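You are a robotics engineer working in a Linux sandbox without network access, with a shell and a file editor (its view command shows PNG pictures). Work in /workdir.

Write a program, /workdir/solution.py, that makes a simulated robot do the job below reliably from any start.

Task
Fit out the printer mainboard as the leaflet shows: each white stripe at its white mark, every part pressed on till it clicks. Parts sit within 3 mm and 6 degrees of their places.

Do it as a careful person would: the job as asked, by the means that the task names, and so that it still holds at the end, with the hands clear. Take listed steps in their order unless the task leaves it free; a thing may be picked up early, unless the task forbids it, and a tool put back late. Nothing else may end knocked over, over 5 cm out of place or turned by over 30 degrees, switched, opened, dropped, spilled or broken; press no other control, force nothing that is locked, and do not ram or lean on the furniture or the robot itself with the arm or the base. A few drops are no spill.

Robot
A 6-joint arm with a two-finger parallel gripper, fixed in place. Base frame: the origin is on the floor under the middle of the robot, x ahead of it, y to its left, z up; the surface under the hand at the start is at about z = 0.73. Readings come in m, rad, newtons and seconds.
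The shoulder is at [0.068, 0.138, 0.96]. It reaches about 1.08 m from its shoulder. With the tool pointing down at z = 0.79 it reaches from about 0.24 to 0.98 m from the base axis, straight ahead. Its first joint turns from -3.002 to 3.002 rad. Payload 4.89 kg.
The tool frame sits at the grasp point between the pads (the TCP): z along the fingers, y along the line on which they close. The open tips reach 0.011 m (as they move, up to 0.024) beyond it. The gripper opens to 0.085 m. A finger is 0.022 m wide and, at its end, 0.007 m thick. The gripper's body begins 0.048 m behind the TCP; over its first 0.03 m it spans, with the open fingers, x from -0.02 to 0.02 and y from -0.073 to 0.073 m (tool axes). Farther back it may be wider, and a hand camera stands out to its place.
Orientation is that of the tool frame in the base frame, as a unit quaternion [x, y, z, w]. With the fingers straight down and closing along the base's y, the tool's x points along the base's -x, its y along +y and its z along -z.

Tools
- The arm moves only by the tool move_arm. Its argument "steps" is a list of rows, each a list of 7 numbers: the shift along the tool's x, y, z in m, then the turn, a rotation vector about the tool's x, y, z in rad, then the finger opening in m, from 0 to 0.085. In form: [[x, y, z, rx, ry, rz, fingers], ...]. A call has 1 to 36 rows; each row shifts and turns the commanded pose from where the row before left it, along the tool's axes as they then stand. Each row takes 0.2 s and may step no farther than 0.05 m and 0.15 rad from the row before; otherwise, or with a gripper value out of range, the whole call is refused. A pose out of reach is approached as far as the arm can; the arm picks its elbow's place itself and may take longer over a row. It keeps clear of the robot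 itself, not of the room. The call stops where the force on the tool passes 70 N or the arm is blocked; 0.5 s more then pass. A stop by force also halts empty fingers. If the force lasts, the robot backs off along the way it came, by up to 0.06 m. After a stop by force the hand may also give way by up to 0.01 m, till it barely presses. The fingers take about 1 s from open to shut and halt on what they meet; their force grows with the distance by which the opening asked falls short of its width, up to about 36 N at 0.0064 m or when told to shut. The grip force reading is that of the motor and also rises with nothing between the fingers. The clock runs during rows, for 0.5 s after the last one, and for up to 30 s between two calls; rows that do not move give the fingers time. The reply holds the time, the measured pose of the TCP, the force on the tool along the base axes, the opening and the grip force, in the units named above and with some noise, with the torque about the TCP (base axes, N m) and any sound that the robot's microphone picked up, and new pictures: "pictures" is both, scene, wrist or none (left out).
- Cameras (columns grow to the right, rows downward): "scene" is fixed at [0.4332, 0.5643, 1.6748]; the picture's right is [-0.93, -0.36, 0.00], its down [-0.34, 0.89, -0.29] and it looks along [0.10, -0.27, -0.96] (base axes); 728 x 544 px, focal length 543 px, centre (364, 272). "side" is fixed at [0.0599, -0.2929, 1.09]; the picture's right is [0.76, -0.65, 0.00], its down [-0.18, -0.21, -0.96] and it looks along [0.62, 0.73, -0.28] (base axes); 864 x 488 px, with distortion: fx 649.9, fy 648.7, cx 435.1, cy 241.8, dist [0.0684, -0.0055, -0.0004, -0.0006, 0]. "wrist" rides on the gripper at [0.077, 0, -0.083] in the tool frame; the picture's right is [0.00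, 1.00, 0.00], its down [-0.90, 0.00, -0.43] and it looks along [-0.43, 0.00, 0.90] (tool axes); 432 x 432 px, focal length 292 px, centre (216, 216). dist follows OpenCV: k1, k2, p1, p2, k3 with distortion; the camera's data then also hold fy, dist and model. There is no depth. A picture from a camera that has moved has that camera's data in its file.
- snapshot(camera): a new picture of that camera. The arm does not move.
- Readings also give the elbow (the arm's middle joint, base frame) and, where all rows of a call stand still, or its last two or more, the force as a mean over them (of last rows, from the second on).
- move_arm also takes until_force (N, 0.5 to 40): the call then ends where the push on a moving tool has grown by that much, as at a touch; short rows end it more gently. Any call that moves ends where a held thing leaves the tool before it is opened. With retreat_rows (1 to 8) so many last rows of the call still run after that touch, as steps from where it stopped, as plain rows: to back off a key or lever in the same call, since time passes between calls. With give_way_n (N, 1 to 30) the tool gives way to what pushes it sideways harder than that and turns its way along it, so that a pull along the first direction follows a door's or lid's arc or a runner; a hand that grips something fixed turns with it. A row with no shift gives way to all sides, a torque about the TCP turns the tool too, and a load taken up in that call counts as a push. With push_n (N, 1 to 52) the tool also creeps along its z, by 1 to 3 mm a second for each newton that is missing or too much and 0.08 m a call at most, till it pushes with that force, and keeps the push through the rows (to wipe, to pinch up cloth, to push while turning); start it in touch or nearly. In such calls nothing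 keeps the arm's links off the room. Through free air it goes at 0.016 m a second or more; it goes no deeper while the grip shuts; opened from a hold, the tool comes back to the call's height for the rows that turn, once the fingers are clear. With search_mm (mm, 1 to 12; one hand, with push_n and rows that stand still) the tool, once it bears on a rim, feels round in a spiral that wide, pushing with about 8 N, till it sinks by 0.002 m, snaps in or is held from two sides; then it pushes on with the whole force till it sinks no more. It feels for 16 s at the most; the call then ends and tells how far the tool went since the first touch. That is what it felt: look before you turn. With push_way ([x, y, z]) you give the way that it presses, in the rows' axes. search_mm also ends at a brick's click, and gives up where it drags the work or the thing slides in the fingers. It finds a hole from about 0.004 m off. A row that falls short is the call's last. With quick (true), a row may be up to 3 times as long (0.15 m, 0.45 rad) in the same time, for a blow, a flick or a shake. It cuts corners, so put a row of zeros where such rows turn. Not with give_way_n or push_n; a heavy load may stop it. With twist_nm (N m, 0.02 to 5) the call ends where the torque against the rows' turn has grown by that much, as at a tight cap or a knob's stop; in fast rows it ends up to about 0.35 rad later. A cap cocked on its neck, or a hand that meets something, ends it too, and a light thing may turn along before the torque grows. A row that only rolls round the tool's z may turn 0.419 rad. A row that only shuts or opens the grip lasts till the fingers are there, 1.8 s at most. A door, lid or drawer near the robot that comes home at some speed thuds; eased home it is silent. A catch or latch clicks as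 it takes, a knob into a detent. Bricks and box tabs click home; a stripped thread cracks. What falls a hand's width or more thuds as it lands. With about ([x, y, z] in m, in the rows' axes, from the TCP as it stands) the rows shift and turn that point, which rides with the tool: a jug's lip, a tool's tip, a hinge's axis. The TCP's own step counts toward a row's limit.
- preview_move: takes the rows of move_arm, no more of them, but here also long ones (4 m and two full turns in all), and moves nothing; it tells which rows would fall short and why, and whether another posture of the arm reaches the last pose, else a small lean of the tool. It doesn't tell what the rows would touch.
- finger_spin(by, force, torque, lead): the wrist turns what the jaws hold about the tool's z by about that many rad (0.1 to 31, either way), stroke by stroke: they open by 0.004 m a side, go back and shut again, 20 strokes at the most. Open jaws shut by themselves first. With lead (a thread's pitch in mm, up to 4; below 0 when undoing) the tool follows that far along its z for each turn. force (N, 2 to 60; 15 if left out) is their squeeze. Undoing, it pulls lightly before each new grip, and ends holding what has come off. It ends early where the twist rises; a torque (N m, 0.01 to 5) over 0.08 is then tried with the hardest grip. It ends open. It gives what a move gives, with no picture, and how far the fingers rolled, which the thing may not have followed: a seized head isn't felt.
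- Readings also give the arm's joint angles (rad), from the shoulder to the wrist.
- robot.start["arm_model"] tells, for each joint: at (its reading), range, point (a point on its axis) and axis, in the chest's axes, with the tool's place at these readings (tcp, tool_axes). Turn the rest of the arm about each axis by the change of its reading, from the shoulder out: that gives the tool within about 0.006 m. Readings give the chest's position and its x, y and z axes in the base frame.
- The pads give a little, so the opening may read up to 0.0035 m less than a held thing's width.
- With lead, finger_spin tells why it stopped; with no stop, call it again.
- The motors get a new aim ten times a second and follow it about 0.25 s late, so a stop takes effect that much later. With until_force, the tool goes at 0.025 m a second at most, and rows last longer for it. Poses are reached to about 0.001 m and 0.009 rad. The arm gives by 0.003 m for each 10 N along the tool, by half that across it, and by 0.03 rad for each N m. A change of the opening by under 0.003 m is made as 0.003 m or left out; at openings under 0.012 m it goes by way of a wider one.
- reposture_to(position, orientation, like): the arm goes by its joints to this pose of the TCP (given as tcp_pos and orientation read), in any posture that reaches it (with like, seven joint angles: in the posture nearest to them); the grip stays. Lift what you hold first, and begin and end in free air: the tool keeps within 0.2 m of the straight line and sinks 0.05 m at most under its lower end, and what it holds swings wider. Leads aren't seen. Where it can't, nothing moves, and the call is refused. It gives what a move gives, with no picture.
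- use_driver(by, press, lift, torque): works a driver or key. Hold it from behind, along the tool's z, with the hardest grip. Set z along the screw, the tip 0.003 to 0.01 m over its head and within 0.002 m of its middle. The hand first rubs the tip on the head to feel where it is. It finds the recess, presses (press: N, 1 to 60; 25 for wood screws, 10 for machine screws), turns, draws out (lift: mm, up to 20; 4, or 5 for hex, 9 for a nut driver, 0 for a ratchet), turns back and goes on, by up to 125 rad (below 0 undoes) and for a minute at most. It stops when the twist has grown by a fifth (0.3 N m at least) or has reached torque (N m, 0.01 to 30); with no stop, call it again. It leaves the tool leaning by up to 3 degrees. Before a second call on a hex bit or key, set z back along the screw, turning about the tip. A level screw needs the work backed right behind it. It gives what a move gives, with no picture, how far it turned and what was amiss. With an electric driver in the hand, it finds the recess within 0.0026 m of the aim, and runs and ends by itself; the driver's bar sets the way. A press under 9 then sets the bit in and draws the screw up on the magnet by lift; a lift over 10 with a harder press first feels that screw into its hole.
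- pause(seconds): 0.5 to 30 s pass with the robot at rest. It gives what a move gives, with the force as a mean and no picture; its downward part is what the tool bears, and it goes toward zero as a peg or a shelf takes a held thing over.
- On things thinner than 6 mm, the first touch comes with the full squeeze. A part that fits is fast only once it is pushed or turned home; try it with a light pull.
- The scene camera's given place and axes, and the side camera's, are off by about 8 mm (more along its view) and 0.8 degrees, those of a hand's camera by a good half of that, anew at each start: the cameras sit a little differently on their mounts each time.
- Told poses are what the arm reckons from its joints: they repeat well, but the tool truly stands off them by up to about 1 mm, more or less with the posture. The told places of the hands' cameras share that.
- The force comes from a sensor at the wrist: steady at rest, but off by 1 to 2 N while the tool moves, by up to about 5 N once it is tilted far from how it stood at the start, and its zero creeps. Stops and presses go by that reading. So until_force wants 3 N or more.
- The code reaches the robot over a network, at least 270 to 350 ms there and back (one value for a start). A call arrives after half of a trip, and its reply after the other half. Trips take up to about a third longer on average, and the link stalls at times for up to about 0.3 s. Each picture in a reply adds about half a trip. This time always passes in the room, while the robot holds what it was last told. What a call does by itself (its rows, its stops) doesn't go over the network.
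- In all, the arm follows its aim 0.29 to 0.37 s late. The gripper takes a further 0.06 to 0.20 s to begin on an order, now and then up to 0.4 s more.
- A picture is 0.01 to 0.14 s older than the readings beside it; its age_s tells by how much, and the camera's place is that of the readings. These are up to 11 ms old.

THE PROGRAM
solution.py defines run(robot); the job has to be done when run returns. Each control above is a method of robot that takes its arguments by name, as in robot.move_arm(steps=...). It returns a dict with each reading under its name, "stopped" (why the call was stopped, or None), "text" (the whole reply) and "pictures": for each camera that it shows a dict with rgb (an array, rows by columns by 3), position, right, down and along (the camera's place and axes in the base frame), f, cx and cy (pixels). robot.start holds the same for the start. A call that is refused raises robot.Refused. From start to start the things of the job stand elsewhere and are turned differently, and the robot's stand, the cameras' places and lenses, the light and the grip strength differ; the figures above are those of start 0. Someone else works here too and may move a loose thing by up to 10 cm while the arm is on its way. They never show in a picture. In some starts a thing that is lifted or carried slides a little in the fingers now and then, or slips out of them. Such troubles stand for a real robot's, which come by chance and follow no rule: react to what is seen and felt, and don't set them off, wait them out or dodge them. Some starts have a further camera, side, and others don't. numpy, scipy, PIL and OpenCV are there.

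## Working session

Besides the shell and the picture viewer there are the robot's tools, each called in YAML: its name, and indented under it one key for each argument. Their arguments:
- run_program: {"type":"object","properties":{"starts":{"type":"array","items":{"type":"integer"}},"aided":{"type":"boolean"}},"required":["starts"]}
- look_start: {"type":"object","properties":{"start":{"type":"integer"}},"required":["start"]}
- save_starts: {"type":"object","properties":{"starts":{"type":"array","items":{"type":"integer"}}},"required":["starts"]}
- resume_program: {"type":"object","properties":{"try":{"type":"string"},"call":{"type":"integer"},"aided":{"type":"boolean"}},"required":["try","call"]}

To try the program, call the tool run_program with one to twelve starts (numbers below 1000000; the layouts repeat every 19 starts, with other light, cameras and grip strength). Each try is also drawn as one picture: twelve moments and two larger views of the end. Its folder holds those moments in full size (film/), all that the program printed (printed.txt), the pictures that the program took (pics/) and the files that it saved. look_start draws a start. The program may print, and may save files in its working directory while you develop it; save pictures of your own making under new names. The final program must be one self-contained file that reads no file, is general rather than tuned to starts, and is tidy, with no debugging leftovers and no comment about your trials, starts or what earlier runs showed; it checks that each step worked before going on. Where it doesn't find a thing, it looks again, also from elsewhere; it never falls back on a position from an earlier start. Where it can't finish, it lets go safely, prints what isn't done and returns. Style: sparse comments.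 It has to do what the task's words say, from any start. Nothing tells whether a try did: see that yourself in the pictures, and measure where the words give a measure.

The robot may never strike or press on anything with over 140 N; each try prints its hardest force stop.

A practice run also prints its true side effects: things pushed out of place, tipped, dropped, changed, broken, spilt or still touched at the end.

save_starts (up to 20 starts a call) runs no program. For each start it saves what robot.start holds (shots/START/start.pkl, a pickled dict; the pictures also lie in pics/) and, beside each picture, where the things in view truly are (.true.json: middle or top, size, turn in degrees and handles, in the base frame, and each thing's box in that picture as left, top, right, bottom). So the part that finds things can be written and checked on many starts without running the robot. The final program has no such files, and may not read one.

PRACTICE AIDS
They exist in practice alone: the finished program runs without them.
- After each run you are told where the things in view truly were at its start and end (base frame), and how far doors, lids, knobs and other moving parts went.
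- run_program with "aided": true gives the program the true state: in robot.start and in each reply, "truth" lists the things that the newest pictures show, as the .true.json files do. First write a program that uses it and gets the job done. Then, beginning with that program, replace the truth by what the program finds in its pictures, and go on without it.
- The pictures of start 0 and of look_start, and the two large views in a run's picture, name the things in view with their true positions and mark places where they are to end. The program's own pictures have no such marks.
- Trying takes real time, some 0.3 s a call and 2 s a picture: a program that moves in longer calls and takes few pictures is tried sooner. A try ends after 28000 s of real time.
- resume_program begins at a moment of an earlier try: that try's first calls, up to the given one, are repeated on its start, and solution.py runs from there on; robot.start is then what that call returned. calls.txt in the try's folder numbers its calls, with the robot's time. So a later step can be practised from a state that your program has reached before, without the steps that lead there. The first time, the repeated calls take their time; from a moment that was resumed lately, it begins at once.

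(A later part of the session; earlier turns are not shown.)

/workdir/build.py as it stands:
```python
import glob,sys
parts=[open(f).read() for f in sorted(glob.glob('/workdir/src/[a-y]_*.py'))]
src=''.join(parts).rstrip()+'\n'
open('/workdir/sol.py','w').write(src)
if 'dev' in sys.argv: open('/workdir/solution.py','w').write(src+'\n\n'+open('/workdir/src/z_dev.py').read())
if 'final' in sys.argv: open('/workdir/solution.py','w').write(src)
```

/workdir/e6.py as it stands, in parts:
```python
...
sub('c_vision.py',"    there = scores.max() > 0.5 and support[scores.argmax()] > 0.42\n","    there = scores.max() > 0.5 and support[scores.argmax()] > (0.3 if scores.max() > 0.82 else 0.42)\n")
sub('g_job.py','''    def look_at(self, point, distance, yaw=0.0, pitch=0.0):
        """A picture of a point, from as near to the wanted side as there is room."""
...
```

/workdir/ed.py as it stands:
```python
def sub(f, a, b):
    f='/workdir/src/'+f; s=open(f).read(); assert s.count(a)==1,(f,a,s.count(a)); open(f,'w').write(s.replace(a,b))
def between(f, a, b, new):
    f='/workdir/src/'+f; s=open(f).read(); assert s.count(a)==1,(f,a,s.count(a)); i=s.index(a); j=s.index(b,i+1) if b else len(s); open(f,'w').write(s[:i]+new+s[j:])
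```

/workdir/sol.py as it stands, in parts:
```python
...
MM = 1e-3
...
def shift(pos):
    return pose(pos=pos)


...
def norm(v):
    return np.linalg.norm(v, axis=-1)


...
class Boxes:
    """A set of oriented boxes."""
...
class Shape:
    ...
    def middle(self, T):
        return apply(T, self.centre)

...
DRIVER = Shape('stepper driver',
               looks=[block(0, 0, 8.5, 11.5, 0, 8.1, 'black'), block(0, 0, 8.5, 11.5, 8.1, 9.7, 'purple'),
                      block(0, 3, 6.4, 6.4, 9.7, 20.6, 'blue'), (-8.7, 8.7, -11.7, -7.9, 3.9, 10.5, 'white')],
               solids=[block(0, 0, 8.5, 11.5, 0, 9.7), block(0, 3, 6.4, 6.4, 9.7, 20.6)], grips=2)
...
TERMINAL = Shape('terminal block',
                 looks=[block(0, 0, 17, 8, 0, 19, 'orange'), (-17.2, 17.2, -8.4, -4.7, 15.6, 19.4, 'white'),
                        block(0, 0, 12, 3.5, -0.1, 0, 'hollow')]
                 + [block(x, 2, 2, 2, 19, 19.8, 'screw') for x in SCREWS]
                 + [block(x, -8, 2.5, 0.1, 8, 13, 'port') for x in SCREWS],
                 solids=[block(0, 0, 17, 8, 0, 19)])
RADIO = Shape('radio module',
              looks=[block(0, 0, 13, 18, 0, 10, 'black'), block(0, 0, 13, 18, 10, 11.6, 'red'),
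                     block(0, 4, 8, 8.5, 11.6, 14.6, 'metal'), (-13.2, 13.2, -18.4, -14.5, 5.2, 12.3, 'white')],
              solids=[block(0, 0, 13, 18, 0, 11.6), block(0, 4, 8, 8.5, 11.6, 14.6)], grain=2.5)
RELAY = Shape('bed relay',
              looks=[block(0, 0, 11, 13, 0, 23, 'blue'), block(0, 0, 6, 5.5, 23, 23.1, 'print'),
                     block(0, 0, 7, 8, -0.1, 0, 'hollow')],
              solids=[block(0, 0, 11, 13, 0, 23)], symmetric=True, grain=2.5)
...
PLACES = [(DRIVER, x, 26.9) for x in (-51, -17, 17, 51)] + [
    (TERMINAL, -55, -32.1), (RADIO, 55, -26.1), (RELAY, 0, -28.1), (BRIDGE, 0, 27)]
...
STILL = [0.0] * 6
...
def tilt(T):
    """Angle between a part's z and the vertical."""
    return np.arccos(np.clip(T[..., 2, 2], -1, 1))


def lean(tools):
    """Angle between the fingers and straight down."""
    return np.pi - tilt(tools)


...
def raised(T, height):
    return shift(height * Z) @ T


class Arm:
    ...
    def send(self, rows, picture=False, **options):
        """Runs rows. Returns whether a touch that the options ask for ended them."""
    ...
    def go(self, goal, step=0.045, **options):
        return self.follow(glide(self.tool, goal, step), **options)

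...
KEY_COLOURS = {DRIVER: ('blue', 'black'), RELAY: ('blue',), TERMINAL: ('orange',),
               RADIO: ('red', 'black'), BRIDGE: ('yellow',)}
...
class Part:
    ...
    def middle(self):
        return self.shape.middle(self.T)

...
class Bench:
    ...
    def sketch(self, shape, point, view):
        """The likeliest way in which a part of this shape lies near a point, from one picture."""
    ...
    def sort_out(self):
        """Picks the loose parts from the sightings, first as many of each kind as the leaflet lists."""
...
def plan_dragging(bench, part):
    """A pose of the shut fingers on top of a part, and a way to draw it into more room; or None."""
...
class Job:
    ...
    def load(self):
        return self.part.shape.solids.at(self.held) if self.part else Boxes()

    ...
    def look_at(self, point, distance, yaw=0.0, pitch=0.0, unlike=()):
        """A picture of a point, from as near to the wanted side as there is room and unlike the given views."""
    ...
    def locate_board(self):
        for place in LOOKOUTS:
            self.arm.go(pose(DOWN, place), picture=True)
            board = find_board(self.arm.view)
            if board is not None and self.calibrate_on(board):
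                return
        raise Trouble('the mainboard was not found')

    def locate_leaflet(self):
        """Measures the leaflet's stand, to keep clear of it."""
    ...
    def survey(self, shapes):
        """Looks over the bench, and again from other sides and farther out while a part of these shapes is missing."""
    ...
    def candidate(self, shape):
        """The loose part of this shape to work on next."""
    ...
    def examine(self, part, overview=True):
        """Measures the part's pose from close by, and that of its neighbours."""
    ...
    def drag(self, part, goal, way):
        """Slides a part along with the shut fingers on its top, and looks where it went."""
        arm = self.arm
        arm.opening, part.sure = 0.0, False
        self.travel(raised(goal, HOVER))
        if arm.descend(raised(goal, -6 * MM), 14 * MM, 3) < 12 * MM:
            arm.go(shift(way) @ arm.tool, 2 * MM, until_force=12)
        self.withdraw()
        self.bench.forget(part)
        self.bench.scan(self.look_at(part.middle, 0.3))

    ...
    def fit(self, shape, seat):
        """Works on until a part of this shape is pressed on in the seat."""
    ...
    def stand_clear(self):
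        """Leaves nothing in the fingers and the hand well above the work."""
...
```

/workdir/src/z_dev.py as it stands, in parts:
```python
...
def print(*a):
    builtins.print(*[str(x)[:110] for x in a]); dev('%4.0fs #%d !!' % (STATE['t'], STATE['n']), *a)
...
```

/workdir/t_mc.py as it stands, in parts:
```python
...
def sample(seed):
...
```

```bash
cd /workdir && cp solution.py final_v3.py && cat > dev_drag.py <<'E'


def run(robot):
    job = Job(robot)
    job.arm.go(raised(job.arm.tool, 0.03))
    job.locate_board(); job.locate_leaflet(); bench = job.bench
    bench.fitted = [Part(s, bench.board @ shift((x * MM, y * MM, 0))) for s, x, y in PLACES[:3]]
    job.survey(KEY_COLOURS)
    note = Arm.note
    def spy(arm, reply):
        note(arm, reply)
        if arm.opening == 0 and arm.tool[2, 3] < 0.80: print('      z %.1f' % (arm.tool[2, 3] * 1e3), reply['force'], str(reply['stopped'])[:40])
    Arm.note = spy
    for shape, n in ((DRIVER, 3), (TERMINAL, 1), (RADIO, 1), (RELAY, 1)):
        part = job.examine(job.candidate(shape))
        for k in range(n):
            plan = None
            while not plan:
                bench.setbacks += [part.middle] * 2
                plan = plan_dragging(bench, part)
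            a = part.middle; t = np.degrees(tilt(part.T))
            job.drag(part, *plan)
            part = job.examine(job.candidate(shape), overview=False)
            print(shape.name, 'way', (plan[1] * 1e3).round(), 'lean %.0f' % np.degrees(lean(plan[0])), 'went', ((part.middle - a) * 1e3).round(), 'tilt %.0f -> %.0f' % (t, np.degrees(tilt(part.T))))
    job.stand_clear()
E
cat sol.py dev_drag.py > solution.py
```

```text
(no output)
```

resume_program:
  try: "014_start912357"
  call: 240

```text
start 912357: the program ran to its end; ended at 1081 s after 82 calls; force stops 0; side effects: none; picture: runs/015_start912357/film.png
truly, at the start (base frame, m): stepper driver middle [0.563, 0.509, 0.747], turned -14.0 degrees; stepper driver middle [0.643, 0.401, 0.747], turned 92.0 degrees; stepper driver middle [0.707, 0.521, 0.742], turned 90.0 degrees; stepper driver middle [0.589, 0.418, 0.747], turned -142.0 degrees; terminal block middle [0.594, 0.458, 0.748], turned -178.0 degrees; bed relay middle [0.66, 0.077, 0.75], turned -86.0 degrees; radio module middle [0.547, -0.033, 0.746], turned -32.0 degrees; fan bridge middle [0.729, 0.23, 0.759], turned -90.0 degrees; printer mainboard middle [0.613, 0.23, 0.747], turned -90.0 degrees; printer spares board middle [0.635, 0.23, 0.737], turned -90.0 degrees
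truly, at the end (base frame, m): stepper driver middle [0.715, 0.572, 0.738], turned -67.0 degrees; stepper driver middle [0.64, 0.281, 0.757], turned -90.0 degrees; stepper driver middle [0.64, 0.213, 0.757], turned -90.0 degrees; stepper driver middle [0.64, 0.247, 0.757], turned -90.0 degrees; terminal block middle [0.594, 0.458, 0.748], turned -178.0 degrees; bed relay middle [0.66, 0.077, 0.75], turned -86.0 degrees; radio module middle [0.547, -0.033, 0.746], turned -32.0 degrees; fan bridge middle [0.729, 0.23, 0.759], turned -90.0 degrees; printer mainboard middle [0.613, 0.23, 0.747], turned -90.0 degrees; printer spares board middle [0.635, 0.23, 0.737], turned -90.0 degrees; mainboard leaflet middle [0.912, 0.289, 0.863], turned -94.0 degrees
      z 778.1 [0.1, -0.6, 0.4] None
      z 770.7 [1.0, -0.6, 1.7] stopped in row 11: the force on the tool
      z 770.9 [0.3, 0.2, 0.0] None
      z 785.3 [0.3, -0.2, -0.2] None
stepper driver way [ -0. -25.   0.] lean 17 went [-0.  1. -0.] tilt 101 -> 101
      z 778.3 [-0.3, -0.7, 0.6] None
      z 770.7 [-0.5, -1.4, 1.2] stopped in row 11: the force on the tool
      z 770.4 [-0.6, -0.6, 0.7] None
      z 785.0 [-0.5, -1.1, -0.3] None
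stepper driver way [ -0. -25.   0.] lean 0 went [ 1. -1. -0.] tilt 101 -> 90
      z 779.5 [-0.4, -1.1, 1.0] None
      z 769.7 [-0.3, -1.1, 1.0] stopped in row 13: the force on the tool
      z 769.4 [-0.2, -0.7, 0.4] None
      z 784.3 [-0.1, -1.0, 0.2] None
stepper driver way [ -0. -25.   0.] lean 0 went [ 1. -4.  0.] tilt 90 -> 90
      z 788.4 [-0.4, -1.6, 0.7] None
      z 780.6 [-0.4, -0.9, 1.2] stopped in row 12: the force on the tool
      z 780.8 [-0.6, -1.1, 0.4] None
      z 795.5 [-0.4, -1.0, 0.3] None
terminal block way [25.  0.  0.] lean 0 went [-0. -0. -0.] tilt 0 -> 0
      z 784.0 [-0.2, -0.9, 0.7] None
      z 776.4 [-0.5, -1.3, 1.1] stopped in row 11: the force on the tool
      z 776.6 [0.1, -1.4, 0.7] None
      z 791.3 [-0.2, -1.2, -0.3] None
radio module way [-12.  22.   0.] lean 0 went [-0.  1. -0.] tilt 0 -> 0
      z 793.1 [-0.2, -1.1, 0.8] None
      z 784.5 [-0.4, -1.1, 1.2] stopped in row 13: the force on the tool
      z 785.1 [-0.7, -0.9, 0.7] None
      z 799.1 [-0.6, -1.2, 0.2] None
bed relay way [ -0. -25.   0.] lean 0 went [-0.  0.  0.] tilt 0 -> 0
```

```bash
cd /workdir && python3 - <<'E'
from ed import *
sub('g_job.py','''            arm.go(shift(way) @ arm.tool, 2 * MM, until_force=12)
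''','''            arm.send([STILL] * 8, push_n=5)
            arm.go(shift(way) @ arm.tool, 2 * MM, until_force=12)
''')
E
python3 build.py; cat sol.py dev_drag.py > solution.py
```

```text
(no output)
```

resume_program:
  try: "014_start912357"
  call: 240

```text
start 912357: the program ran to its end; ended at 1095 s after 88 calls; force stops 0; side effects: none; picture: runs/016_start912357/film.png
truly, at the start (base frame, m): stepper driver middle [0.563, 0.509, 0.747], turned -14.0 degrees; stepper driver middle [0.643, 0.401, 0.747], turned 92.0 degrees; stepper driver middle [0.707, 0.521, 0.742], turned 90.0 degrees; stepper driver middle [0.589, 0.418, 0.747], turned -142.0 degrees; terminal block middle [0.594, 0.458, 0.748], turned -178.0 degrees; bed relay middle [0.66, 0.077, 0.75], turned -86.0 degrees; radio module middle [0.547, -0.033, 0.746], turned -32.0 degrees; fan bridge middle [0.729, 0.23, 0.759], turned -90.0 degrees; printer mainboard middle [0.613, 0.23, 0.747], turned -90.0 degrees; printer spares board middle [0.635, 0.23, 0.737], turned -90.0 degrees
truly, at the end (base frame, m): stepper driver middle [0.713, 0.534, 0.738], turned -70.0 degrees; stepper driver middle [0.64, 0.281, 0.757], turned -90.0 degrees; stepper driver middle [0.64, 0.213, 0.757], turned -90.0 degrees; stepper driver middle [0.64, 0.247, 0.757], turned -90.0 degrees; terminal block middle [0.594, 0.458, 0.748], turned -178.0 degrees; bed relay middle [0.66, 0.077, 0.75], turned -86.0 degrees; radio module middle [0.547, -0.032, 0.746], turned -32.0 degrees; fan bridge middle [0.729, 0.23, 0.759], turned -90.0 degrees; printer mainboard middle [0.613, 0.23, 0.747], turned -90.0 degrees; printer spares board middle [0.635, 0.23, 0.737], turned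 -90.0 degrees; mainboard leaflet middle [0.912, 0.289, 0.863], turned -94.0 degrees
      z 778.0 [0.5, 0.0, 0.3] None
      z 771.0 [0.6, -0.6, 1.0] stopped in row 11: the force on the tool
      z 770.4 [0.3, -2.1, 4.4] None
      z 768.3 [0.2, 0.0, 0.0] None
      z 782.7 [0.4, -0.5, -0.3] None
stepper driver way [ -0. -25.   0.] lean 17 went [-1.  4.  0.] tilt 101 -> 101
      z 780.7 [-0.5, -0.9, 0.8] None
      z 770.5 [0.3, -1.2, 1.2] stopped in row 14: the force on the tool
      z 770.0 [0.9, -2.2, 4.4] None
      z 769.4 [0.1, 0.6, 3.9] None
      z 782.7 [-0.5, -1.0, 0.3] None
stepper driver way [ -0. -25.   0.] lean 0 went [ -1. -22.  -0.] tilt 101 -> 90
      z 777.6 [-0.4, -1.3, 0.8] None
      z 769.2 [0.0, -0.7, 1.1] stopped in row 13: the force on the tool
      z 769.2 [-1.1, -1.4, 4.3] None
      z 769.1 [-0.2, 0.5, 4.7] None
      z 781.2 [-0.3, -1.1, -0.1] None
stepper driver way [ -0. -25.   0.] lean 0 went [  0. -25.  -0.] tilt 90 -> 90
      z 789.1 [0.2, -1.3, 0.4] None
      z 780.5 [0.1, -0.9, 1.1] stopped in row 11: the force on the tool
      z 780.4 [-0.9, -1.5, 5.0] None
      z 782.5 [2.9, -0.5, 8.5] None
      z 793.2 [-0.4, -1.6, 0.4] None
terminal block way [-22.  12.   0.] lean 0 went [ 0. -0.  0.] tilt 0 -> 0
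      z 785.0 [0.1, -1.6, 0.6] None
      z 776.3 [-0.6, -0.8, 0.9] stopped in row 11: the force on the tool
      z 776.2 [-1.1, -0.6, 3.6] None
      z 774.3 [0.2, -1.0, 0.6] None
      z 789.2 [-0.1, -1.0, 0.3] None
radio module way [-12.  22.   0.] lean 0 went [-0.  1. -0.] tilt 0 -> 0
      z 793.4 [0.0, -1.2, 1.0] None
      z 784.9 [-0.5, -1.4, 1.4] stopped in row 11: the force on the tool
      z 784.9 [-1.0, -1.1, 3.9] None
      z 787.1 [0.1, -0.9, 0.8] stopped in row 8: the force on the tool 
bed relay way [ -0. -25.   0.] lean 0 went [-0. -0.  0.] tilt 0 -> 0
```

```bash
cd /workdir && cat > dev_rest.py <<'E'


def run(robot):
    job = Job(robot)
    job.arm.go(raised(job.arm.tool, 0.03))
    job.locate_board(); job.locate_leaflet(); bench = job.bench
    bench.fitted = [Part(s, bench.board @ shift((x * MM, y * MM, 0))) for s, x, y in PLACES[:3]]
    job.survey(KEY_COLOURS)
    bench.cloths += Boxes(np.array(%s), np.array(%s))
    drag = Job.drag
    Job.drag = lambda *a: (print('drag', a[3]), drag(*a))
    for shape, x, y in PLACES[3:]:
        job.fit(shape, job.bench.board @ shift((x * MM, y * MM, 0)))
    print('done')
    job.stand_clear()
E
python3 - <<'E'
import pickle
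board,lf,lh,cf,ch,T=pickle.load(open('c912.pkl','rb'))
open('solution.py','w').write(open('sol.py').read()+open('dev_rest.py').read()%(cf.tolist(),ch.tolist()))
E
```

```text
(no output)
```

resume_program:
  try: "014_start912357"
  call: 240

```text
start 912357: the program ran to its end; ended at 1366 s after 165 calls; force stops 0; side effects: none; picture: runs/017_start912357/film.png
truly, at the start (base frame, m): stepper driver middle [0.563, 0.509, 0.747], turned -14.0 degrees; stepper driver middle [0.643, 0.401, 0.747], turned 92.0 degrees; stepper driver middle [0.707, 0.521, 0.742], turned 90.0 degrees; stepper driver middle [0.589, 0.418, 0.747], turned -142.0 degrees; terminal block middle [0.594, 0.458, 0.748], turned -178.0 degrees; bed relay middle [0.66, 0.077, 0.75], turned -86.0 degrees; radio module middle [0.547, -0.033, 0.746], turned -32.0 degrees; fan bridge middle [0.729, 0.23, 0.759], turned -90.0 degrees; printer mainboard middle [0.613, 0.23, 0.747], turned -90.0 degrees; printer spares board middle [0.635, 0.23, 0.737], turned -90.0 degrees
truly, at the end (base frame, m): stepper driver middle [0.641, 0.179, 0.757], turned -91.0 degrees; stepper driver middle [0.641, 0.281, 0.757], turned -90.0 degrees; stepper driver middle [0.641, 0.213, 0.757], turned -90.0 degrees; stepper driver middle [0.641, 0.247, 0.757], turned -90.0 degrees; terminal block middle [0.582, 0.285, 0.757], turned -90.0 degrees; bed relay middle [0.586, 0.23, 0.759], turned -91.0 degrees; radio module middle [0.588, 0.175, 0.754], turned -91.0 degrees; fan bridge middle [0.641, 0.23, 0.768], turned -90.0 degrees; printer mainboard middle [0.614, 0.23, 0.747], turned -90.0 degrees; printer spares board middle [0.635, 0.23, 0.737], turned -90.0 degrees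; mainboard leaflet middle [0.912, 0.289, 0.863], turned -94.0 degrees
Looking again: no room to take the stepper driver
drag [ 0.02165064 -0.0125      0.        ]
Looking again: stopped in row 9: the held thing left the tool; the commanded pose is now the measured one
done
```

```bash
cd /workdir && cat > dev_rest2.py <<'E'


def run(robot):
    job = Job(robot)
    credit = Bench.credit
    Bench.credit = lambda b, p: credit(b, p) * (0.5 if p.shape is RADIO and p.middle[1] < 0.1 else 1)
    job.arm.go(raised(job.arm.tool, 0.03))
    job.locate_board(); job.locate_leaflet(); bench = job.bench
    bench.fitted = [Part(s, bench.board @ shift((x * MM, y * MM, 0))) for s, x, y in PLACES[:3]]
    job.survey(KEY_COLOURS)
    print([(p.shape.name, (p.middle * 1e3).round().tolist()) for p in bench.loose])
    for shape, x, y in PLACES[3:6]:
        job.fit(shape, job.bench.board @ shift((x * MM, y * MM, 0)))
        print('fitted', shape.name)
    job.stand_clear()
E
cat sol.py dev_rest2.py > solution.py; awk '$2>600 && $2<640' runs/013_start771340/calls.txt | tr '\n' ';'; python3 - <<'E'
import json,glob,os
print([ (os.path.basename(f)[:3], round(json.load(open(f))['position'][2],2)) for f in sorted(glob.glob('runs/013_start771340/pics/*_wrist.json')) if 170<int(os.path.basename(f)[:3])<192])
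E
tail -1 runs/013_start771340/calls.txt; ls runs/013_start771340/pics | tail -1
```

```text
198 601.9 s move_arm;199 605.5 s move_arm;200 609.2 s move_arm;201 613.0 s move_arm;202 617.0 s move_arm;203 620.1 s move_arm;204 623.3 s move_arm;205 625.9 s move_arm;206 628.9 s move_arm;207 632.1 s move_arm;208 635.7 s move_arm;209 639.4 s move_arm;[('171', 0.86), ('176', 0.9), ('185', 0.92), ('186', 1.06), ('187', 1.06), ('188', 1.06), ('189', 1.06), ('190', 1.06), ('191', 1.06)]
468 1459.7 s move_arm
529_wrist.png
```

resume_program:
  try: "013_start771340"
  call: 200

```text
start 771340: the program ran to its end; ended at 1052 s after 140 calls; force stops 0; side effects: none; picture: runs/018_start771340/film.png
truly, at the start (base frame, m): stepper driver middle [0.535, 0.41, 0.747], turned -20.0 degrees; stepper driver middle [0.765, 0.145, 0.742], turned 0.0 degrees; stepper driver middle [0.524, 0.579, 0.74], turned 101.0 degrees; stepper driver middle [0.543, 0.119, 0.747], turned -4.0 degrees; terminal block middle [0.569, 0.583, 0.738], turned -156.0 degrees; bed relay middle [0.646, 0.141, 0.75], turned -168.0 degrees; radio module middle [0.55, 0.006, 0.746], turned -117.0 degrees; fan bridge middle [0.774, 0.296, 0.747], turned -90.0 degrees; printer mainboard middle [0.613, 0.28, 0.747], turned -90.0 degrees; printer spares board middle [0.635, 0.28, 0.737], turned -90.0 degrees
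truly, at the end (base frame, m): stepper driver middle [0.641, 0.331, 0.757], turned -90.0 degrees; stepper driver middle [0.641, 0.297, 0.757], turned -90.0 degrees; stepper driver middle [0.641, 0.229, 0.757], turned -90.0 degrees; stepper driver middle [0.641, 0.263, 0.757], turned -90.0 degrees; terminal block middle [0.582, 0.335, 0.757], turned -90.0 degrees; bed relay middle [0.646, 0.141, 0.75], turned -168.0 degrees; radio module middle [0.588, 0.225, 0.754], turned -90.0 degrees; fan bridge middle [0.774, 0.296, 0.747], turned -90.0 degrees; printer mainboard middle [0.614, 0.28, 0.747], turned -90.0 degrees; printer spares board middle [0.635, 0.28, 0.737], turned -90.0 degrees; mainboard leaflet middle [0.903, 0.311, 0.863], turned -92.0 degrees
[('fan bridge', [779.0, 299.0, 747.0]), ('bed relay', [647.0, 143.0, 749.0]), ('terminal block', [568.0, 584.0, 737.0]), ('stepper driver', [525.0, 579.0, 741.0]), ('radio module', [550.0, 8.0, 744.0])]
Looking again: stopped in row 10: the held thing left the tool; the commanded pose is now the measured one
fitted stepper driver
fitted terminal block
fitted radio module
```

```bash
cd /workdir && python3 - <<'E'
s=open('dev_rest2.py').read()
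s=s.replace("    print([(p.shape","""    d = min(bench.loose, key=lambda p: norm(p.middle - (0.525, 0.579, 0.74)))
    fake = bench.sketch(RADIO, d.middle, job.look_at(d.middle, 0.35)); fake.evidence = 600e-6
    bench.sightings = [p for p in bench.sightings if p is not d] + [fake]; bench.sort_out()
    examine = Job.examine
    Job.examine = lambda j, p, **k: (print('examine', p.shape.name, (p.middle * 1e3).round()), examine(j, p, **k))[1]
    print([(p.shape""").replace('PLACES[3:6]','PLACES[3:4]')
open('solution.py','w').write(open('sol.py').read()+s)
E
```

```text
(no output)
```

resume_program:
  try: "013_start771340"
  call: 200

```text
start 771340: the program ran to its end; ended at 864 s after 71 calls; force stops 0; side effects: none; picture: runs/019_start771340/film.png
truly, at the start (base frame, m): stepper driver middle [0.535, 0.41, 0.747], turned -20.0 degrees; stepper driver middle [0.765, 0.145, 0.742], turned 0.0 degrees; stepper driver middle [0.524, 0.579, 0.74], turned 101.0 degrees; stepper driver middle [0.543, 0.119, 0.747], turned -4.0 degrees; terminal block middle [0.569, 0.583, 0.738], turned -156.0 degrees; bed relay middle [0.646, 0.141, 0.75], turned -168.0 degrees; radio module middle [0.55, 0.006, 0.746], turned -117.0 degrees; fan bridge middle [0.774, 0.296, 0.747], turned -90.0 degrees; printer mainboard middle [0.613, 0.28, 0.747], turned -90.0 degrees; printer spares board middle [0.635, 0.28, 0.737], turned -90.0 degrees
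truly, at the end (base frame, m): stepper driver middle [0.64, 0.331, 0.757], turned -90.0 degrees; stepper driver middle [0.64, 0.297, 0.757], turned -90.0 degrees; stepper driver middle [0.64, 0.229, 0.757], turned -90.0 degrees; stepper driver middle [0.64, 0.263, 0.757], turned -90.0 degrees; terminal block middle [0.569, 0.583, 0.738], turned -156.0 degrees; bed relay middle [0.646, 0.141, 0.75], turned -168.0 degrees; radio module middle [0.55, 0.006, 0.746], turned -117.0 degrees; fan bridge middle [0.774, 0.296, 0.747], turned -90.0 degrees; printer mainboard middle [0.613, 0.28, 0.747], turned -90.0 degrees; printer spares board middle [0.635, 0.28, 0.737], turned -90.0 degrees; mainboard leaflet middle [0.903, 0.311, 0.863], turned -92.0 degrees
[('fan bridge', [780.0, 300.0, 748.0]), ('bed relay', [647.0, 144.0, 750.0]), ('radio module', [529.0, 575.0, 747.0]), ('terminal block', [567.0, 579.0, 746.0]), ('radio module', [550.0, 7.0, 744.0])]
examine stepper driver [526. 579. 742.]
Looking again: stopped in row 8: the held thing left the tool; the commanded pose is now the measured one
examine stepper driver [542. 502. 746.]
fitted stepper driver
```

```bash
cd /workdir && sed -i 's/^    examine = Job.examine$/    examine = Job.examine; Job.survey = lambda *a: None/' solution.py && grep -c "Job.survey = " solution.py
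```

```text
1
```

resume_program:
  try: "013_start771340"
  call: 200

```text
start 771340: the program ran to its end; ended at 899 s after 84 calls; force stops 0; side effects: none; picture: runs/020_start771340/film.png
truly, at the start (base frame, m): stepper driver middle [0.535, 0.41, 0.747], turned -20.0 degrees; stepper driver middle [0.765, 0.145, 0.742], turned 0.0 degrees; stepper driver middle [0.524, 0.579, 0.74], turned 101.0 degrees; stepper driver middle [0.543, 0.119, 0.747], turned -4.0 degrees; terminal block middle [0.569, 0.583, 0.738], turned -156.0 degrees; bed relay middle [0.646, 0.141, 0.75], turned -168.0 degrees; radio module middle [0.55, 0.006, 0.746], turned -117.0 degrees; fan bridge middle [0.774, 0.296, 0.747], turned -90.0 degrees; printer mainboard middle [0.613, 0.28, 0.747], turned -90.0 degrees; printer spares board middle [0.635, 0.28, 0.737], turned -90.0 degrees
truly, at the end (base frame, m): stepper driver middle [0.641, 0.331, 0.757], turned -90.0 degrees; stepper driver middle [0.641, 0.297, 0.757], turned -90.0 degrees; stepper driver middle [0.641, 0.229, 0.757], turned -90.0 degrees; stepper driver middle [0.641, 0.263, 0.757], turned -90.0 degrees; terminal block middle [0.569, 0.583, 0.738], turned -156.0 degrees; bed relay middle [0.646, 0.141, 0.75], turned -168.0 degrees; radio module middle [0.55, 0.006, 0.746], turned -117.0 degrees; fan bridge middle [0.774, 0.296, 0.747], turned -90.0 degrees; printer mainboard middle [0.614, 0.28, 0.747], turned -90.0 degrees; printer spares board middle [0.635, 0.28, 0.737], turned -90.0 degrees; mainboard leaflet middle [0.903, 0.311, 0.863], turned -92.0 degrees
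[('fan bridge', [779.0, 299.0, 747.0]), ('bed relay', [647.0, 143.0, 749.0]), ('radio module', [529.0, 577.0, 747.0]), ('terminal block', [570.0, 583.0, 737.0]), ('radio module', [550.0, 8.0, 744.0])]
examine radio module [550.   8. 744.]
examine stepper driver [527. 578. 741.]
examine stepper driver [562. 491. 748.]
examine stepper driver [563. 491. 748.]
fitted stepper driver
```

```bash
cd /workdir && python3 build.py final && python3 t_unused.py | head -3 && diff final_v2.py solution.py | grep -c '^[<>]'; python3 - <<'E'
import random,glob
used={int(p.split('start')[1]) for p in glob.glob('runs/*')}
random.seed(4242); a=[n for n in random.sample(range(1000,1000000),130) if n not in used]
for k in range(0,120,12): print(a[k:k+12])
E
```

```text
unused def run
undefined set()
lines 1572 longest [120, 120, 121, 121, 121, 121, 122, 122, 122, 122, 122, 123]
65
[905345, 996030, 436886, 139157, 30833, 647537, 410221, 398357, 337580, 289478, 194892, 541586]
[518630, 26103, 854198, 492961, 166026, 164399, 602664, 801215, 705560, 500572, 126724, 29285]
[133935, 531351, 149973, 189574, 354259, 128098, 180768, 753643, 250274, 906591, 722997, 598341]
[701821, 660791, 246059, 953564, 468213, 65003, 957998, 288601, 353802, 5240, 335462, 935547]
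[177404, 542842, 353562, 705739, 373824, 637686, 414692, 424238, 337406, 775108, 322956, 825714]
[176904, 362090, 631534, 587950, 509435, 281973, 463055, 83573, 849835, 923700, 759714, 886934]
[502463, 270063, 176160, 641964, 175143, 956021, 296325, 504899, 292222, 965035, 89537, 926968]
[107433, 763634, 397265, 868094, 452365, 699263, 990778, 490081, 495963, 240937, 519516, 235955]
[110701, 651745, 469590, 436038, 571396, 909633, 442650, 233247, 915186, 261224, 383689, 749798]
[227710, 555422, 402325, 89452, 955051, 325607, 935343, 826408, 64389, 561415, 227669, 107214]
```

run_program:
  starts: [912357,228613,486818,950641,91468,770739,55031,604417,333208,847112,129975,706650]

```text
start 912357: the program ran to its end; ended at 776 s after 255 calls; force stops 0; side effects: none; picture: runs/021_start912357/film.png
truly, at the start (base frame, m): stepper driver middle [0.563, 0.509, 0.747], turned -14.0 degrees; stepper driver middle [0.643, 0.401, 0.747], turned 92.0 degrees; stepper driver middle [0.707, 0.521, 0.742], turned 90.0 degrees; stepper driver middle [0.589, 0.418, 0.747], turned -142.0 degrees; terminal block middle [0.594, 0.458, 0.748], turned -178.0 degrees; bed relay middle [0.66, 0.077, 0.75], turned -86.0 degrees; radio module middle [0.547, -0.033, 0.746], turned -32.0 degrees; fan bridge middle [0.729, 0.23, 0.759], turned -90.0 degrees; printer mainboard middle [0.613, 0.23, 0.747], turned -90.0 degrees; printer spares board middle [0.635, 0.23, 0.737], turned -90.0 degrees
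truly, at the end (base frame, m): stepper driver middle [0.64, 0.214, 0.757], turned -90.0 degrees; stepper driver middle [0.64, 0.282, 0.757], turned -90.0 degrees; stepper driver middle [0.64, 0.18, 0.757], turned -90.0 degrees; stepper driver middle [0.64, 0.248, 0.757], turned -90.0 degrees; terminal block middle [0.581, 0.286, 0.757], turned -90.0 degrees; bed relay middle [0.585, 0.231, 0.758], turned -90.0 degrees; radio module middle [0.587, 0.176, 0.754], turned -90.0 degrees; fan bridge middle [0.64, 0.231, 0.768], turned -90.0 degrees; printer mainboard middle [0.613, 0.231, 0.747], turned -90.0 degrees; printer spares board middle [0.635, 0.23, 0.737], turned -90.0 degrees; mainboard leaflet middle [0.912, 0.289, 0.863], turned -94.0 degrees
All parts are pressed on.

start 228613: the program ran to its end; ended at 973 s after 318 calls; force stops 0; side effects: none; picture: runs/021_start228613/film.png
truly, at the start (base frame, m): stepper driver middle [0.47, 0.569, 0.747], turned 14.0 degrees; stepper driver middle [0.6, 0.477, 0.747], turned 165.0 degrees; stepper driver middle [0.584, 0.596, 0.747], turned 37.0 degrees; stepper driver middle [0.643, 0.594, 0.747], turned 136.0 degrees; terminal block middle [0.467, 0.318, 0.748], turned 84.0 degrees; bed relay middle [0.67, 0.147, 0.75], turned 107.0 degrees; radio module middle [0.553, 0.162, 0.746], turned 162.0 degrees; fan bridge middle [0.679, 0.33, 0.759], turned -90.0 degrees; printer mainboard middle [0.563, 0.33, 0.747], turned -90.0 degrees; printer spares board middle [0.585, 0.33, 0.737], turned -90.0 degrees
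truly, at the end (base frame, m): stepper driver middle [0.59, 0.381, 0.757], turned -90.0 degrees; stepper driver middle [0.59, 0.279, 0.757], turned -90.0 degrees; stepper driver middle [0.59, 0.347, 0.757], turned -90.0 degrees; stepper driver middle [0.59, 0.313, 0.757], turned -89.0 degrees; terminal block middle [0.531, 0.385, 0.757], turned -90.0 degrees; bed relay middle [0.535, 0.33, 0.758], turned 90.0 degrees; radio module middle [0.537, 0.275, 0.754], turned -90.0 degrees; fan bridge middle [0.59, 0.33, 0.768], turned -90.0 degrees; printer mainboard middle [0.563, 0.33, 0.747], turned -90.0 degrees; printer spares board middle [0.585, 0.33, 0.737], turned -90.0 degrees; mainboard leaflet middle [0.849, 0.226, 0.863], turned -82.0 degrees
Looking again: stopped in row 6: the held thing left the tool; the commanded pose is now the measured one
Looking again: stopped in row 11: the held thing left the tool; the commanded pose is now the measured one
All parts are pressed on.

start 486818: the program ran to its end; ended at 820 s after 275 calls; force stops 0; side effects: none; picture: runs/021_start486818/film.png
truly, at the start (base frame, m): stepper driver middle [0.708, 0.534, 0.747], turned -78.0 degrees; stepper driver middle [0.711, 0.47, 0.747], turned 38.0 degrees; stepper driver middle [0.614, 0.552, 0.747], turned 96.0 degrees; stepper driver middle [0.54, 0.583, 0.741], turned 100.0 degrees; terminal block middle [0.586, 0.495, 0.748], turned 71.0 degrees; bed relay middle [0.728, 0.42, 0.75], turned -76.0 degrees; radio module middle [0.552, 0.018, 0.746], turned -94.0 degrees; fan bridge middle [0.729, 0.28, 0.759], turned -90.0 degrees; yellow bench cloth middle [0.706, -0.183, 0.749], its own corners [[0.642, -0.116, 0.739], [0.691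, -0.187, 0.73], [0.679, -0.229, 0.742], [0.76, -0.112, 0.731]], 25% lying open; printer mainboard middle [0.613, 0.28, 0.747], turned -90.0 degrees; printer spares board middle [0.635, 0.28, 0.737], turned -90.0 degrees
truly, at the end (base frame, m): stepper driver middle [0.641, 0.264, 0.757], turned -90.0 degrees; stepper driver middle [0.641, 0.332, 0.757], turned -90.0 degrees; stepper driver middle [0.641, 0.298, 0.757], turned -90.0 degrees; stepper driver middle [0.641, 0.23, 0.757], turned -90.0 degrees; terminal block middle [0.582, 0.336, 0.757], turned -90.0 degrees; bed relay middle [0.586, 0.281, 0.758], turned -90.0 degrees; radio module middle [0.588, 0.226, 0.754], turned -90.0 degrees; fan bridge middle [0.641, 0.281, 0.768], turned -90.0 degrees; printer mainboard middle [0.614, 0.281, 0.747], turned -90.0 degrees; printer spares board middle [0.635, 0.28, 0.737], turned -90.0 degrees; mainboard leaflet middle [0.927, 0.212, 0.863], turned -103.0 degrees
Looking again: the stepper driver is not where it was seen
All parts are pressed on.

start 950641: the program ran to its end; ended at 705 s after 213 calls; force stops 0; side effects: none; picture: runs/021_start950641/film.png
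truly, at the start (base frame, m): stepper driver middle [0.677, 0.568, 0.747], turned -76.0 degrees; stepper driver middle [0.789, 0.525, 0.747], turned 116.0 degrees; stepper driver middle [0.673, 0.47, 0.747], turned -8.0 degrees; stepper driver middle [0.839, 0.595, 0.747], turned -36.0 degrees; terminal block middle [0.596, 0.542, 0.738], turned -108.0 degrees; bed relay middle [0.838, 0.131, 0.75], turned 16.0 degrees; radio module middle [0.689, 0.146, 0.746], turned 149.0 degrees; fan bridge middle [0.853, 0.366, 0.759], turned 95.0 degrees
truly, at the end (base frame, m): stepper driver middle [0.74, 0.347, 0.757], turned -90.0 degrees; stepper driver middle [0.908, 0.568, 0.739], turned 7.0 degrees; stepper driver middle [0.74, 0.381, 0.757], turned -90.0 degrees; stepper driver middle [0.74, 0.313, 0.757], turned -90.0 degrees; terminal block middle [0.596, 0.542, 0.738], turned -108.0 degrees; bed relay middle [0.838, 0.131, 0.75], turned 16.0 degrees; radio module middle [0.689, 0.146, 0.746], turned 149.0 degrees; fan bridge middle [0.853, 0.366, 0.759], turned 95.0 degrees; printer mainboard middle [0.713, 0.33, 0.747], turned -90.0 degrees; printer spares board middle [0.735, 0.33, 0.737], turned -90.0 degrees; mainboard leaflet middle [1.024, 0.342, 0.863], turned -91.0 degrees
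Looking again: stopped in row 17: the held thing left the tool; the commanded pose is now the measured one
Looking again: the stepper driver may have been moved
Looking again: the stepper driver may have been moved
Looking again: no place to look from
Looking again: no place to look from
Looking again: no place to look from
Looking again: no place to look from
Looking again: no place to look from
Looking again: no place to look from
Looking again: no place to look from
Looking again: no place to look from
Looking again: no place to look from
Looking again: no place to look from
Looking again: no place to look from
Looking again: no place to look from
Looking again: no place to look from
Looking again: no place to look from
Looking again: no place to look from
Looking again: no place to look from
Looking again: no place to look from
Looking again: no place to look from
Looking again: no place to look from
Looking again: no place to look from
Looking again: no place to look from
Looking again: no place to look from
Looking again: no place to look from
Looking again: no place to look from
Looking again: no place to look from
Looking again: no place to look from
Looking again: no place to look from
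Looking again: no place to look from
Looking again: no place to look from
Looking again: no place to look from
Stopped: the stepper driver could not be fitted. Not fitted: stepper driver, terminal block, radio module, bed relay, fan bridge

start 91468: the program ran to its end; ended at 907 s after 302 calls; force stops 0; side effects: none; picture: runs/021_start91468/film.png
truly, at the start (base frame, m): stepper driver middle [0.451, 0.523, 0.738], turned -22.0 degrees; stepper driver middle [0.701, 0.51, 0.747], turned -43.0 degrees; stepper driver middle [0.567, 0.642, 0.747], turned -3.0 degrees; stepper driver middle [0.471, 0.573, 0.747], turned 133.0 degrees; terminal block middle [0.681, 0.681, 0.738], turned 31.0 degrees; bed relay middle [0.624, 0.16, 0.75], turned 131.0 degrees; radio module middle [0.529, 0.23, 0.746], turned -73.0 degrees; fan bridge middle [0.679, 0.38, 0.759], turned -90.0 degrees; printer mainboard middle [0.563, 0.38, 0.747], turned -90.0 degrees; printer spares board middle [0.585, 0.38, 0.737], turned -90.0 degrees
truly, at the end (base frame, m): stepper driver middle [0.591, 0.432, 0.757], turned -90.0 degrees; stepper driver middle [0.591, 0.33, 0.757], turned -90.0 degrees; stepper driver middle [0.591, 0.364, 0.757], turned -90.0 degrees; stepper driver middle [0.591, 0.398, 0.757], turned -90.0 degrees; terminal block middle [0.532, 0.436, 0.757], turned -90.0 degrees; bed relay middle [0.536, 0.381, 0.758], turned 90.0 degrees; radio module middle [0.538, 0.326, 0.754], turned -90.0 degrees; fan bridge middle [0.591, 0.381, 0.768], turned -90.0 degrees; printer mainboard middle [0.564, 0.381, 0.747], turned -90.0 degrees; printer spares board middle [0.585, 0.38, 0.737], turned -90.0 degrees; mainboard leaflet middle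 [0.884, 0.345, 0.863], turned -89.0 degrees
All parts are pressed on.

start 770739: the program ran to its end; ended at 858 s after 268 calls; force stops 0; side effects: none; picture: runs/021_start770739/film.png
truly, at the start (base frame, m): stepper driver middle [0.509, 0.526, 0.741], turned 114.0 degrees; stepper driver middle [0.606, 0.358, 0.747], turned 76.0 degrees; stepper driver middle [0.561, 0.492, 0.747], turned 87.0 degrees; stepper driver middle [0.441, 0.48, 0.741], turned 141.0 degrees; terminal block middle [0.576, 0.084, 0.748], turned 115.0 degrees; bed relay middle [0.607, 0.014, 0.75], turned 78.0 degrees; radio module middle [0.515, 0.054, 0.746], turned -158.0 degrees; fan bridge middle [0.679, 0.23, 0.759], turned -90.0 degrees; yellow bench cloth middle [0.656, -0.233, 0.749], its own corners [[0.592, -0.166, 0.739], [0.641, -0.237, 0.73], [0.629, -0.279, 0.742], [0.71, -0.162, 0.731]], 25% lying open
truly, at the end (base frame, m): stepper driver middle [0.59, 0.213, 0.757], turned -90.0 degrees; stepper driver middle [0.59, 0.281, 0.757], turned -90.0 degrees; stepper driver middle [0.59, 0.247, 0.757], turned -90.0 degrees; stepper driver middle [0.59, 0.179, 0.757], turned -90.0 degrees; terminal block middle [0.531, 0.285, 0.757], turned -90.0 degrees; bed relay middle [0.535, 0.23, 0.758], turned 90.0 degrees; radio module middle [0.537, 0.175, 0.754], turned -90.0 degrees; fan bridge middle [0.59, 0.23, 0.768], turned -90.0 degrees; printer mainboard middle [0.563, 0.23, 0.747], turned -90.0 degrees; printer spares board middle [0.585, 0.23, 0.737], turned -90.0 degrees; mainboard leaflet middle [0.869, 0.172, 0.863], turned -96.0 degrees
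Looking again: the stepper driver may have been moved
All parts are pressed on.

start 55031: the program ran to its end; ended at 1021 s after 340 calls; force stops 0; side effects: none; picture: runs/021_start55031/film.png
truly, at the start (base frame, m): stepper driver middle [0.571, 0.357, 0.747], turned -36.0 degrees; stepper driver middle [0.672, 0.369, 0.747], turned 153.0 degrees; stepper driver middle [0.553, 0.508, 0.747], turned -128.0 degrees; stepper driver middle [0.568, 0.06, 0.747], turned -138.0 degrees; terminal block middle [0.497, 0.35, 0.738], turned 60.0 degrees; bed relay middle [0.644, 0.021, 0.75], turned -79.0 degrees; radio module middle [0.657, -0.044, 0.746], turned -99.0 degrees; fan bridge middle [0.729, 0.23, 0.759], turned -90.0 degrees; yellow bench cloth middle [0.706, -0.233, 0.749], its own corners [[0.642, -0.166, 0.739], [0.691, -0.237, 0.73], [0.679, -0.279, 0.742], [0.76, -0.162, 0.731]], 25% lying open
truly, at the end (base frame, m): stepper driver middle [0.641, 0.281, 0.757], turned -90.0 degrees; stepper driver middle [0.641, 0.213, 0.757], turned -90.0 degrees; stepper driver middle [0.641, 0.247, 0.757], turned -90.0 degrees; stepper driver middle [0.641, 0.179, 0.757], turned -90.0 degrees; terminal block middle [0.582, 0.285, 0.757], turned -90.0 degrees; bed relay middle [0.586, 0.23, 0.759], turned -90.0 degrees; radio module middle [0.588, 0.175, 0.754], turned -91.0 degrees; fan bridge middle [0.641, 0.23, 0.768], turned -90.0 degrees; printer mainboard middle [0.614, 0.23, 0.747], turned -90.0 degrees; printer spares board middle [0.635, 0.23, 0.737], turned -90.0 degrees; mainboard leaflet middle [0.929, 0.163, 0.863], turned -93.0 degrees
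Looking again: stopped in row 24: the held thing left the tool; the commanded pose is now the measured one
Looking again: stopped in row 6: the held thing left the tool; the commanded pose is now the measured one
Looking again: stopped in row 4: the held thing left the tool; the commanded pose is now the measured one
Looking again: the radio module may have been moved
All parts are pressed on.

start 604417: the program ran to its end; ended at 799 s after 255 calls; force stops 0; side effects: none; picture: runs/021_start604417/film.png
truly, at the start (base frame, m): stepper driver middle [0.702, 0.558, 0.747], turned -36.0 degrees; stepper driver middle [0.769, 0.429, 0.747], turned -84.0 degrees; stepper driver middle [0.576, 0.516, 0.747], turned 55.0 degrees; stepper driver middle [0.57, 0.213, 0.747], turned -87.0 degrees; terminal block middle [0.621, 0.542, 0.748], turned 69.0 degrees; bed relay middle [0.765, 0.074, 0.75], turned -124.0 degrees; radio module middle [0.589, 0.008, 0.746], turned 14.0 degrees; fan bridge middle [0.779, 0.28, 0.759], turned -90.0 degrees
truly, at the end (base frame, m): stepper driver middle [0.691, 0.264, 0.757], turned -90.0 degrees; stepper driver middle [0.691, 0.332, 0.757], turned -90.0 degrees; stepper driver middle [0.691, 0.298, 0.757], turned -90.0 degrees; stepper driver middle [0.691, 0.23, 0.757], turned -89.0 degrees; terminal block middle [0.632, 0.336, 0.757], turned -90.0 degrees; bed relay middle [0.636, 0.281, 0.758], turned -89.0 degrees; radio module middle [0.638, 0.226, 0.754], turned -89.0 degrees; fan bridge middle [0.691, 0.281, 0.768], turned -90.0 degrees; printer mainboard middle [0.664, 0.281, 0.747], turned -90.0 degrees; printer spares board middle [0.685, 0.28, 0.737], turned -90.0 degrees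; mainboard leaflet middle [0.969, 0.229, 0.863], turned -85.0 degrees
All parts are pressed on.

start 333208: the program ran to its end; ended at 981 s after 293 calls; force stops 0; side effects: none; picture: runs/021_start333208/film.png
truly, at the start (base frame, m): stepper driver middle [0.47, 0.569, 0.747], turned 14.0 degrees; stepper driver middle [0.6, 0.477, 0.747], turned 165.0 degrees; stepper driver middle [0.584, 0.596, 0.747], turned 37.0 degrees; stepper driver middle [0.643, 0.594, 0.747], turned 136.0 degrees; terminal block middle [0.467, 0.318, 0.748], turned 84.0 degrees; bed relay middle [0.67, 0.147, 0.75], turned 107.0 degrees; radio module middle [0.553, 0.162, 0.746], turned 162.0 degrees; fan bridge middle [0.679, 0.33, 0.759], turned -90.0 degrees
truly, at the end (base frame, m): stepper driver middle [0.591, 0.382, 0.757], turned -90.0 degrees; stepper driver middle [0.591, 0.348, 0.757], turned -90.0 degrees; stepper driver middle [0.591, 0.28, 0.757], turned -89.0 degrees; stepper driver middle [0.591, 0.314, 0.757], turned -90.0 degrees; terminal block middle [0.532, 0.386, 0.757], turned -90.0 degrees; bed relay middle [0.536, 0.331, 0.758], turned 90.0 degrees; radio module middle [0.538, 0.276, 0.754], turned -90.0 degrees; fan bridge middle [0.591, 0.331, 0.768], turned -90.0 degrees; printer mainboard middle [0.564, 0.331, 0.747], turned -90.0 degrees; printer spares board middle [0.585, 0.33, 0.737], turned -90.0 degrees; mainboard leaflet middle [0.849, 0.226, 0.863], turned -82.0 degrees
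Looking again: stopped in row 20: the held thing left the tool; the commanded pose is now the measured one
Looking again: no room to take the stepper driver
Looking again: no room to take the stepper driver
Looking again: stopped in row 9: the held thing left the tool; the commanded pose is now the measured one
Looking again: stopped in row 3: the held thing left the tool; the commanded pose is now the measured one
All parts are pressed on.

start 847112: the program ran to its end; ended at 1089 s after 338 calls; force stops 0; side effects: none; picture: runs/021_start847112/film.png
truly, at the start (base frame, m): stepper driver middle [0.535, 0.41, 0.747], turned -20.0 degrees; stepper driver middle [0.765, 0.145, 0.742], turned 0.0 degrees; stepper driver middle [0.524, 0.579, 0.74], turned 101.0 degrees; stepper driver middle [0.543, 0.119, 0.747], turned -4.0 degrees; terminal block middle [0.569, 0.583, 0.738], turned -156.0 degrees; bed relay middle [0.646, 0.141, 0.75], turned -168.0 degrees; radio module middle [0.55, 0.006, 0.746], turned -117.0 degrees; fan bridge middle [0.774, 0.296, 0.747], turned -90.0 degrees
truly, at the end (base frame, m): stepper driver middle [0.641, 0.297, 0.757], turned -90.0 degrees; stepper driver middle [0.641, 0.263, 0.757], turned -90.0 degrees; stepper driver middle [0.641, 0.229, 0.757], turned -90.0 degrees; stepper driver middle [0.641, 0.331, 0.757], turned -91.0 degrees; terminal block middle [0.582, 0.335, 0.757], turned -90.0 degrees; bed relay middle [0.586, 0.28, 0.759], turned -91.0 degrees; radio module middle [0.588, 0.225, 0.754], turned -90.0 degrees; fan bridge middle [0.641, 0.28, 0.768], turned 90.0 degrees; printer mainboard middle [0.614, 0.28, 0.747], turned -90.0 degrees; printer spares board middle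 [0.635, 0.28, 0.737], turned -90.0 degrees; mainboard leaflet middle [0.903, 0.311, 0.863], turned -92.0 degrees
Looking again: the stepper driver may have been moved
All parts are pressed on.

start 129975: the program ran to its end; ended at 754 s after 262 calls; force stops 0; side effects: none; picture: runs/021_start129975/film.png
truly, at the start (base frame, m): stepper driver middle [0.563, 0.509, 0.747], turned -14.0 degrees; stepper driver middle [0.643, 0.401, 0.747], turned 92.0 degrees; stepper driver middle [0.707, 0.521, 0.742], turned 90.0 degrees; stepper driver middle [0.589, 0.418, 0.747], turned -142.0 degrees; terminal block middle [0.594, 0.458, 0.748], turned -178.0 degrees; bed relay middle [0.66, 0.077, 0.75], turned -86.0 degrees; radio module middle [0.547, -0.033, 0.746], turned -32.0 degrees; fan bridge middle [0.729, 0.23, 0.759], turned -90.0 degrees
truly, at the end (base frame, m): stepper driver middle [0.641, 0.213, 0.757], turned -90.0 degrees; stepper driver middle [0.641, 0.281, 0.757], turned -90.0 degrees; stepper driver middle [0.641, 0.179, 0.757], turned -90.0 degrees; stepper driver middle [0.641, 0.247, 0.757], turned -90.0 degrees; terminal block middle [0.582, 0.285, 0.757], turned -90.0 degrees; bed relay middle [0.586, 0.23, 0.758], turned -90.0 degrees; radio module middle [0.588, 0.175, 0.754], turned -90.0 degrees; fan bridge middle [0.641, 0.23, 0.768], turned -90.0 degrees; printer mainboard middle [0.614, 0.23, 0.747], turned -90.0 degrees; printer spares board middle [0.635, 0.23, 0.737], turned -90.0 degrees; mainboard leaflet middle [0.912, 0.289, 0.863], turned -94.0 degrees
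Looking again: stopped in row 8: the held thing left the tool; the commanded pose is now the measured one
All parts are pressed on.

start 706650: the program ran to its end; ended at 929 s after 303 calls; force stops 0; side effects: none; picture: runs/021_start706650/film.png
truly, at the start (base frame, m): stepper driver middle [0.451, 0.523, 0.738], turned -22.0 degrees; stepper driver middle [0.701, 0.51, 0.747], turned -43.0 degrees; stepper driver middle [0.567, 0.642, 0.747], turned -3.0 degrees; stepper driver middle [0.471, 0.573, 0.747], turned 133.0 degrees; terminal block middle [0.681, 0.681, 0.738], turned 31.0 degrees; bed relay middle [0.624, 0.16, 0.75], turned 131.0 degrees; radio module middle [0.529, 0.23, 0.746], turned -73.0 degrees; fan bridge middle [0.679, 0.38, 0.759], turned -90.0 degrees; printer mainboard middle [0.563, 0.38, 0.747], turned -90.0 degrees; printer spares board middle [0.585, 0.38, 0.737], turned -90.0 degrees
truly, at the end (base frame, m): stepper driver middle [0.591, 0.432, 0.757], turned -90.0 degrees; stepper driver middle [0.591, 0.33, 0.757], turned -90.0 degrees; stepper driver middle [0.591, 0.364, 0.757], turned -90.0 degrees; stepper driver middle [0.591, 0.398, 0.757], turned -90.0 degrees; terminal block middle [0.532, 0.436, 0.757], turned -90.0 degrees; bed relay middle [0.536, 0.381, 0.758], turned 90.0 degrees; radio module middle [0.538, 0.326, 0.754], turned -91.0 degrees; fan bridge middle [0.591, 0.381, 0.768], turned -90.0 degrees; printer mainboard middle [0.564, 0.381, 0.747], turned -90.0 degrees; printer spares board middle [0.585, 0.38, 0.737], turned -90.0 degrees; mainboard leaflet middle [0.884, 0.345, 0.863], turned -89.0 degrees
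All parts are pressed on.
```

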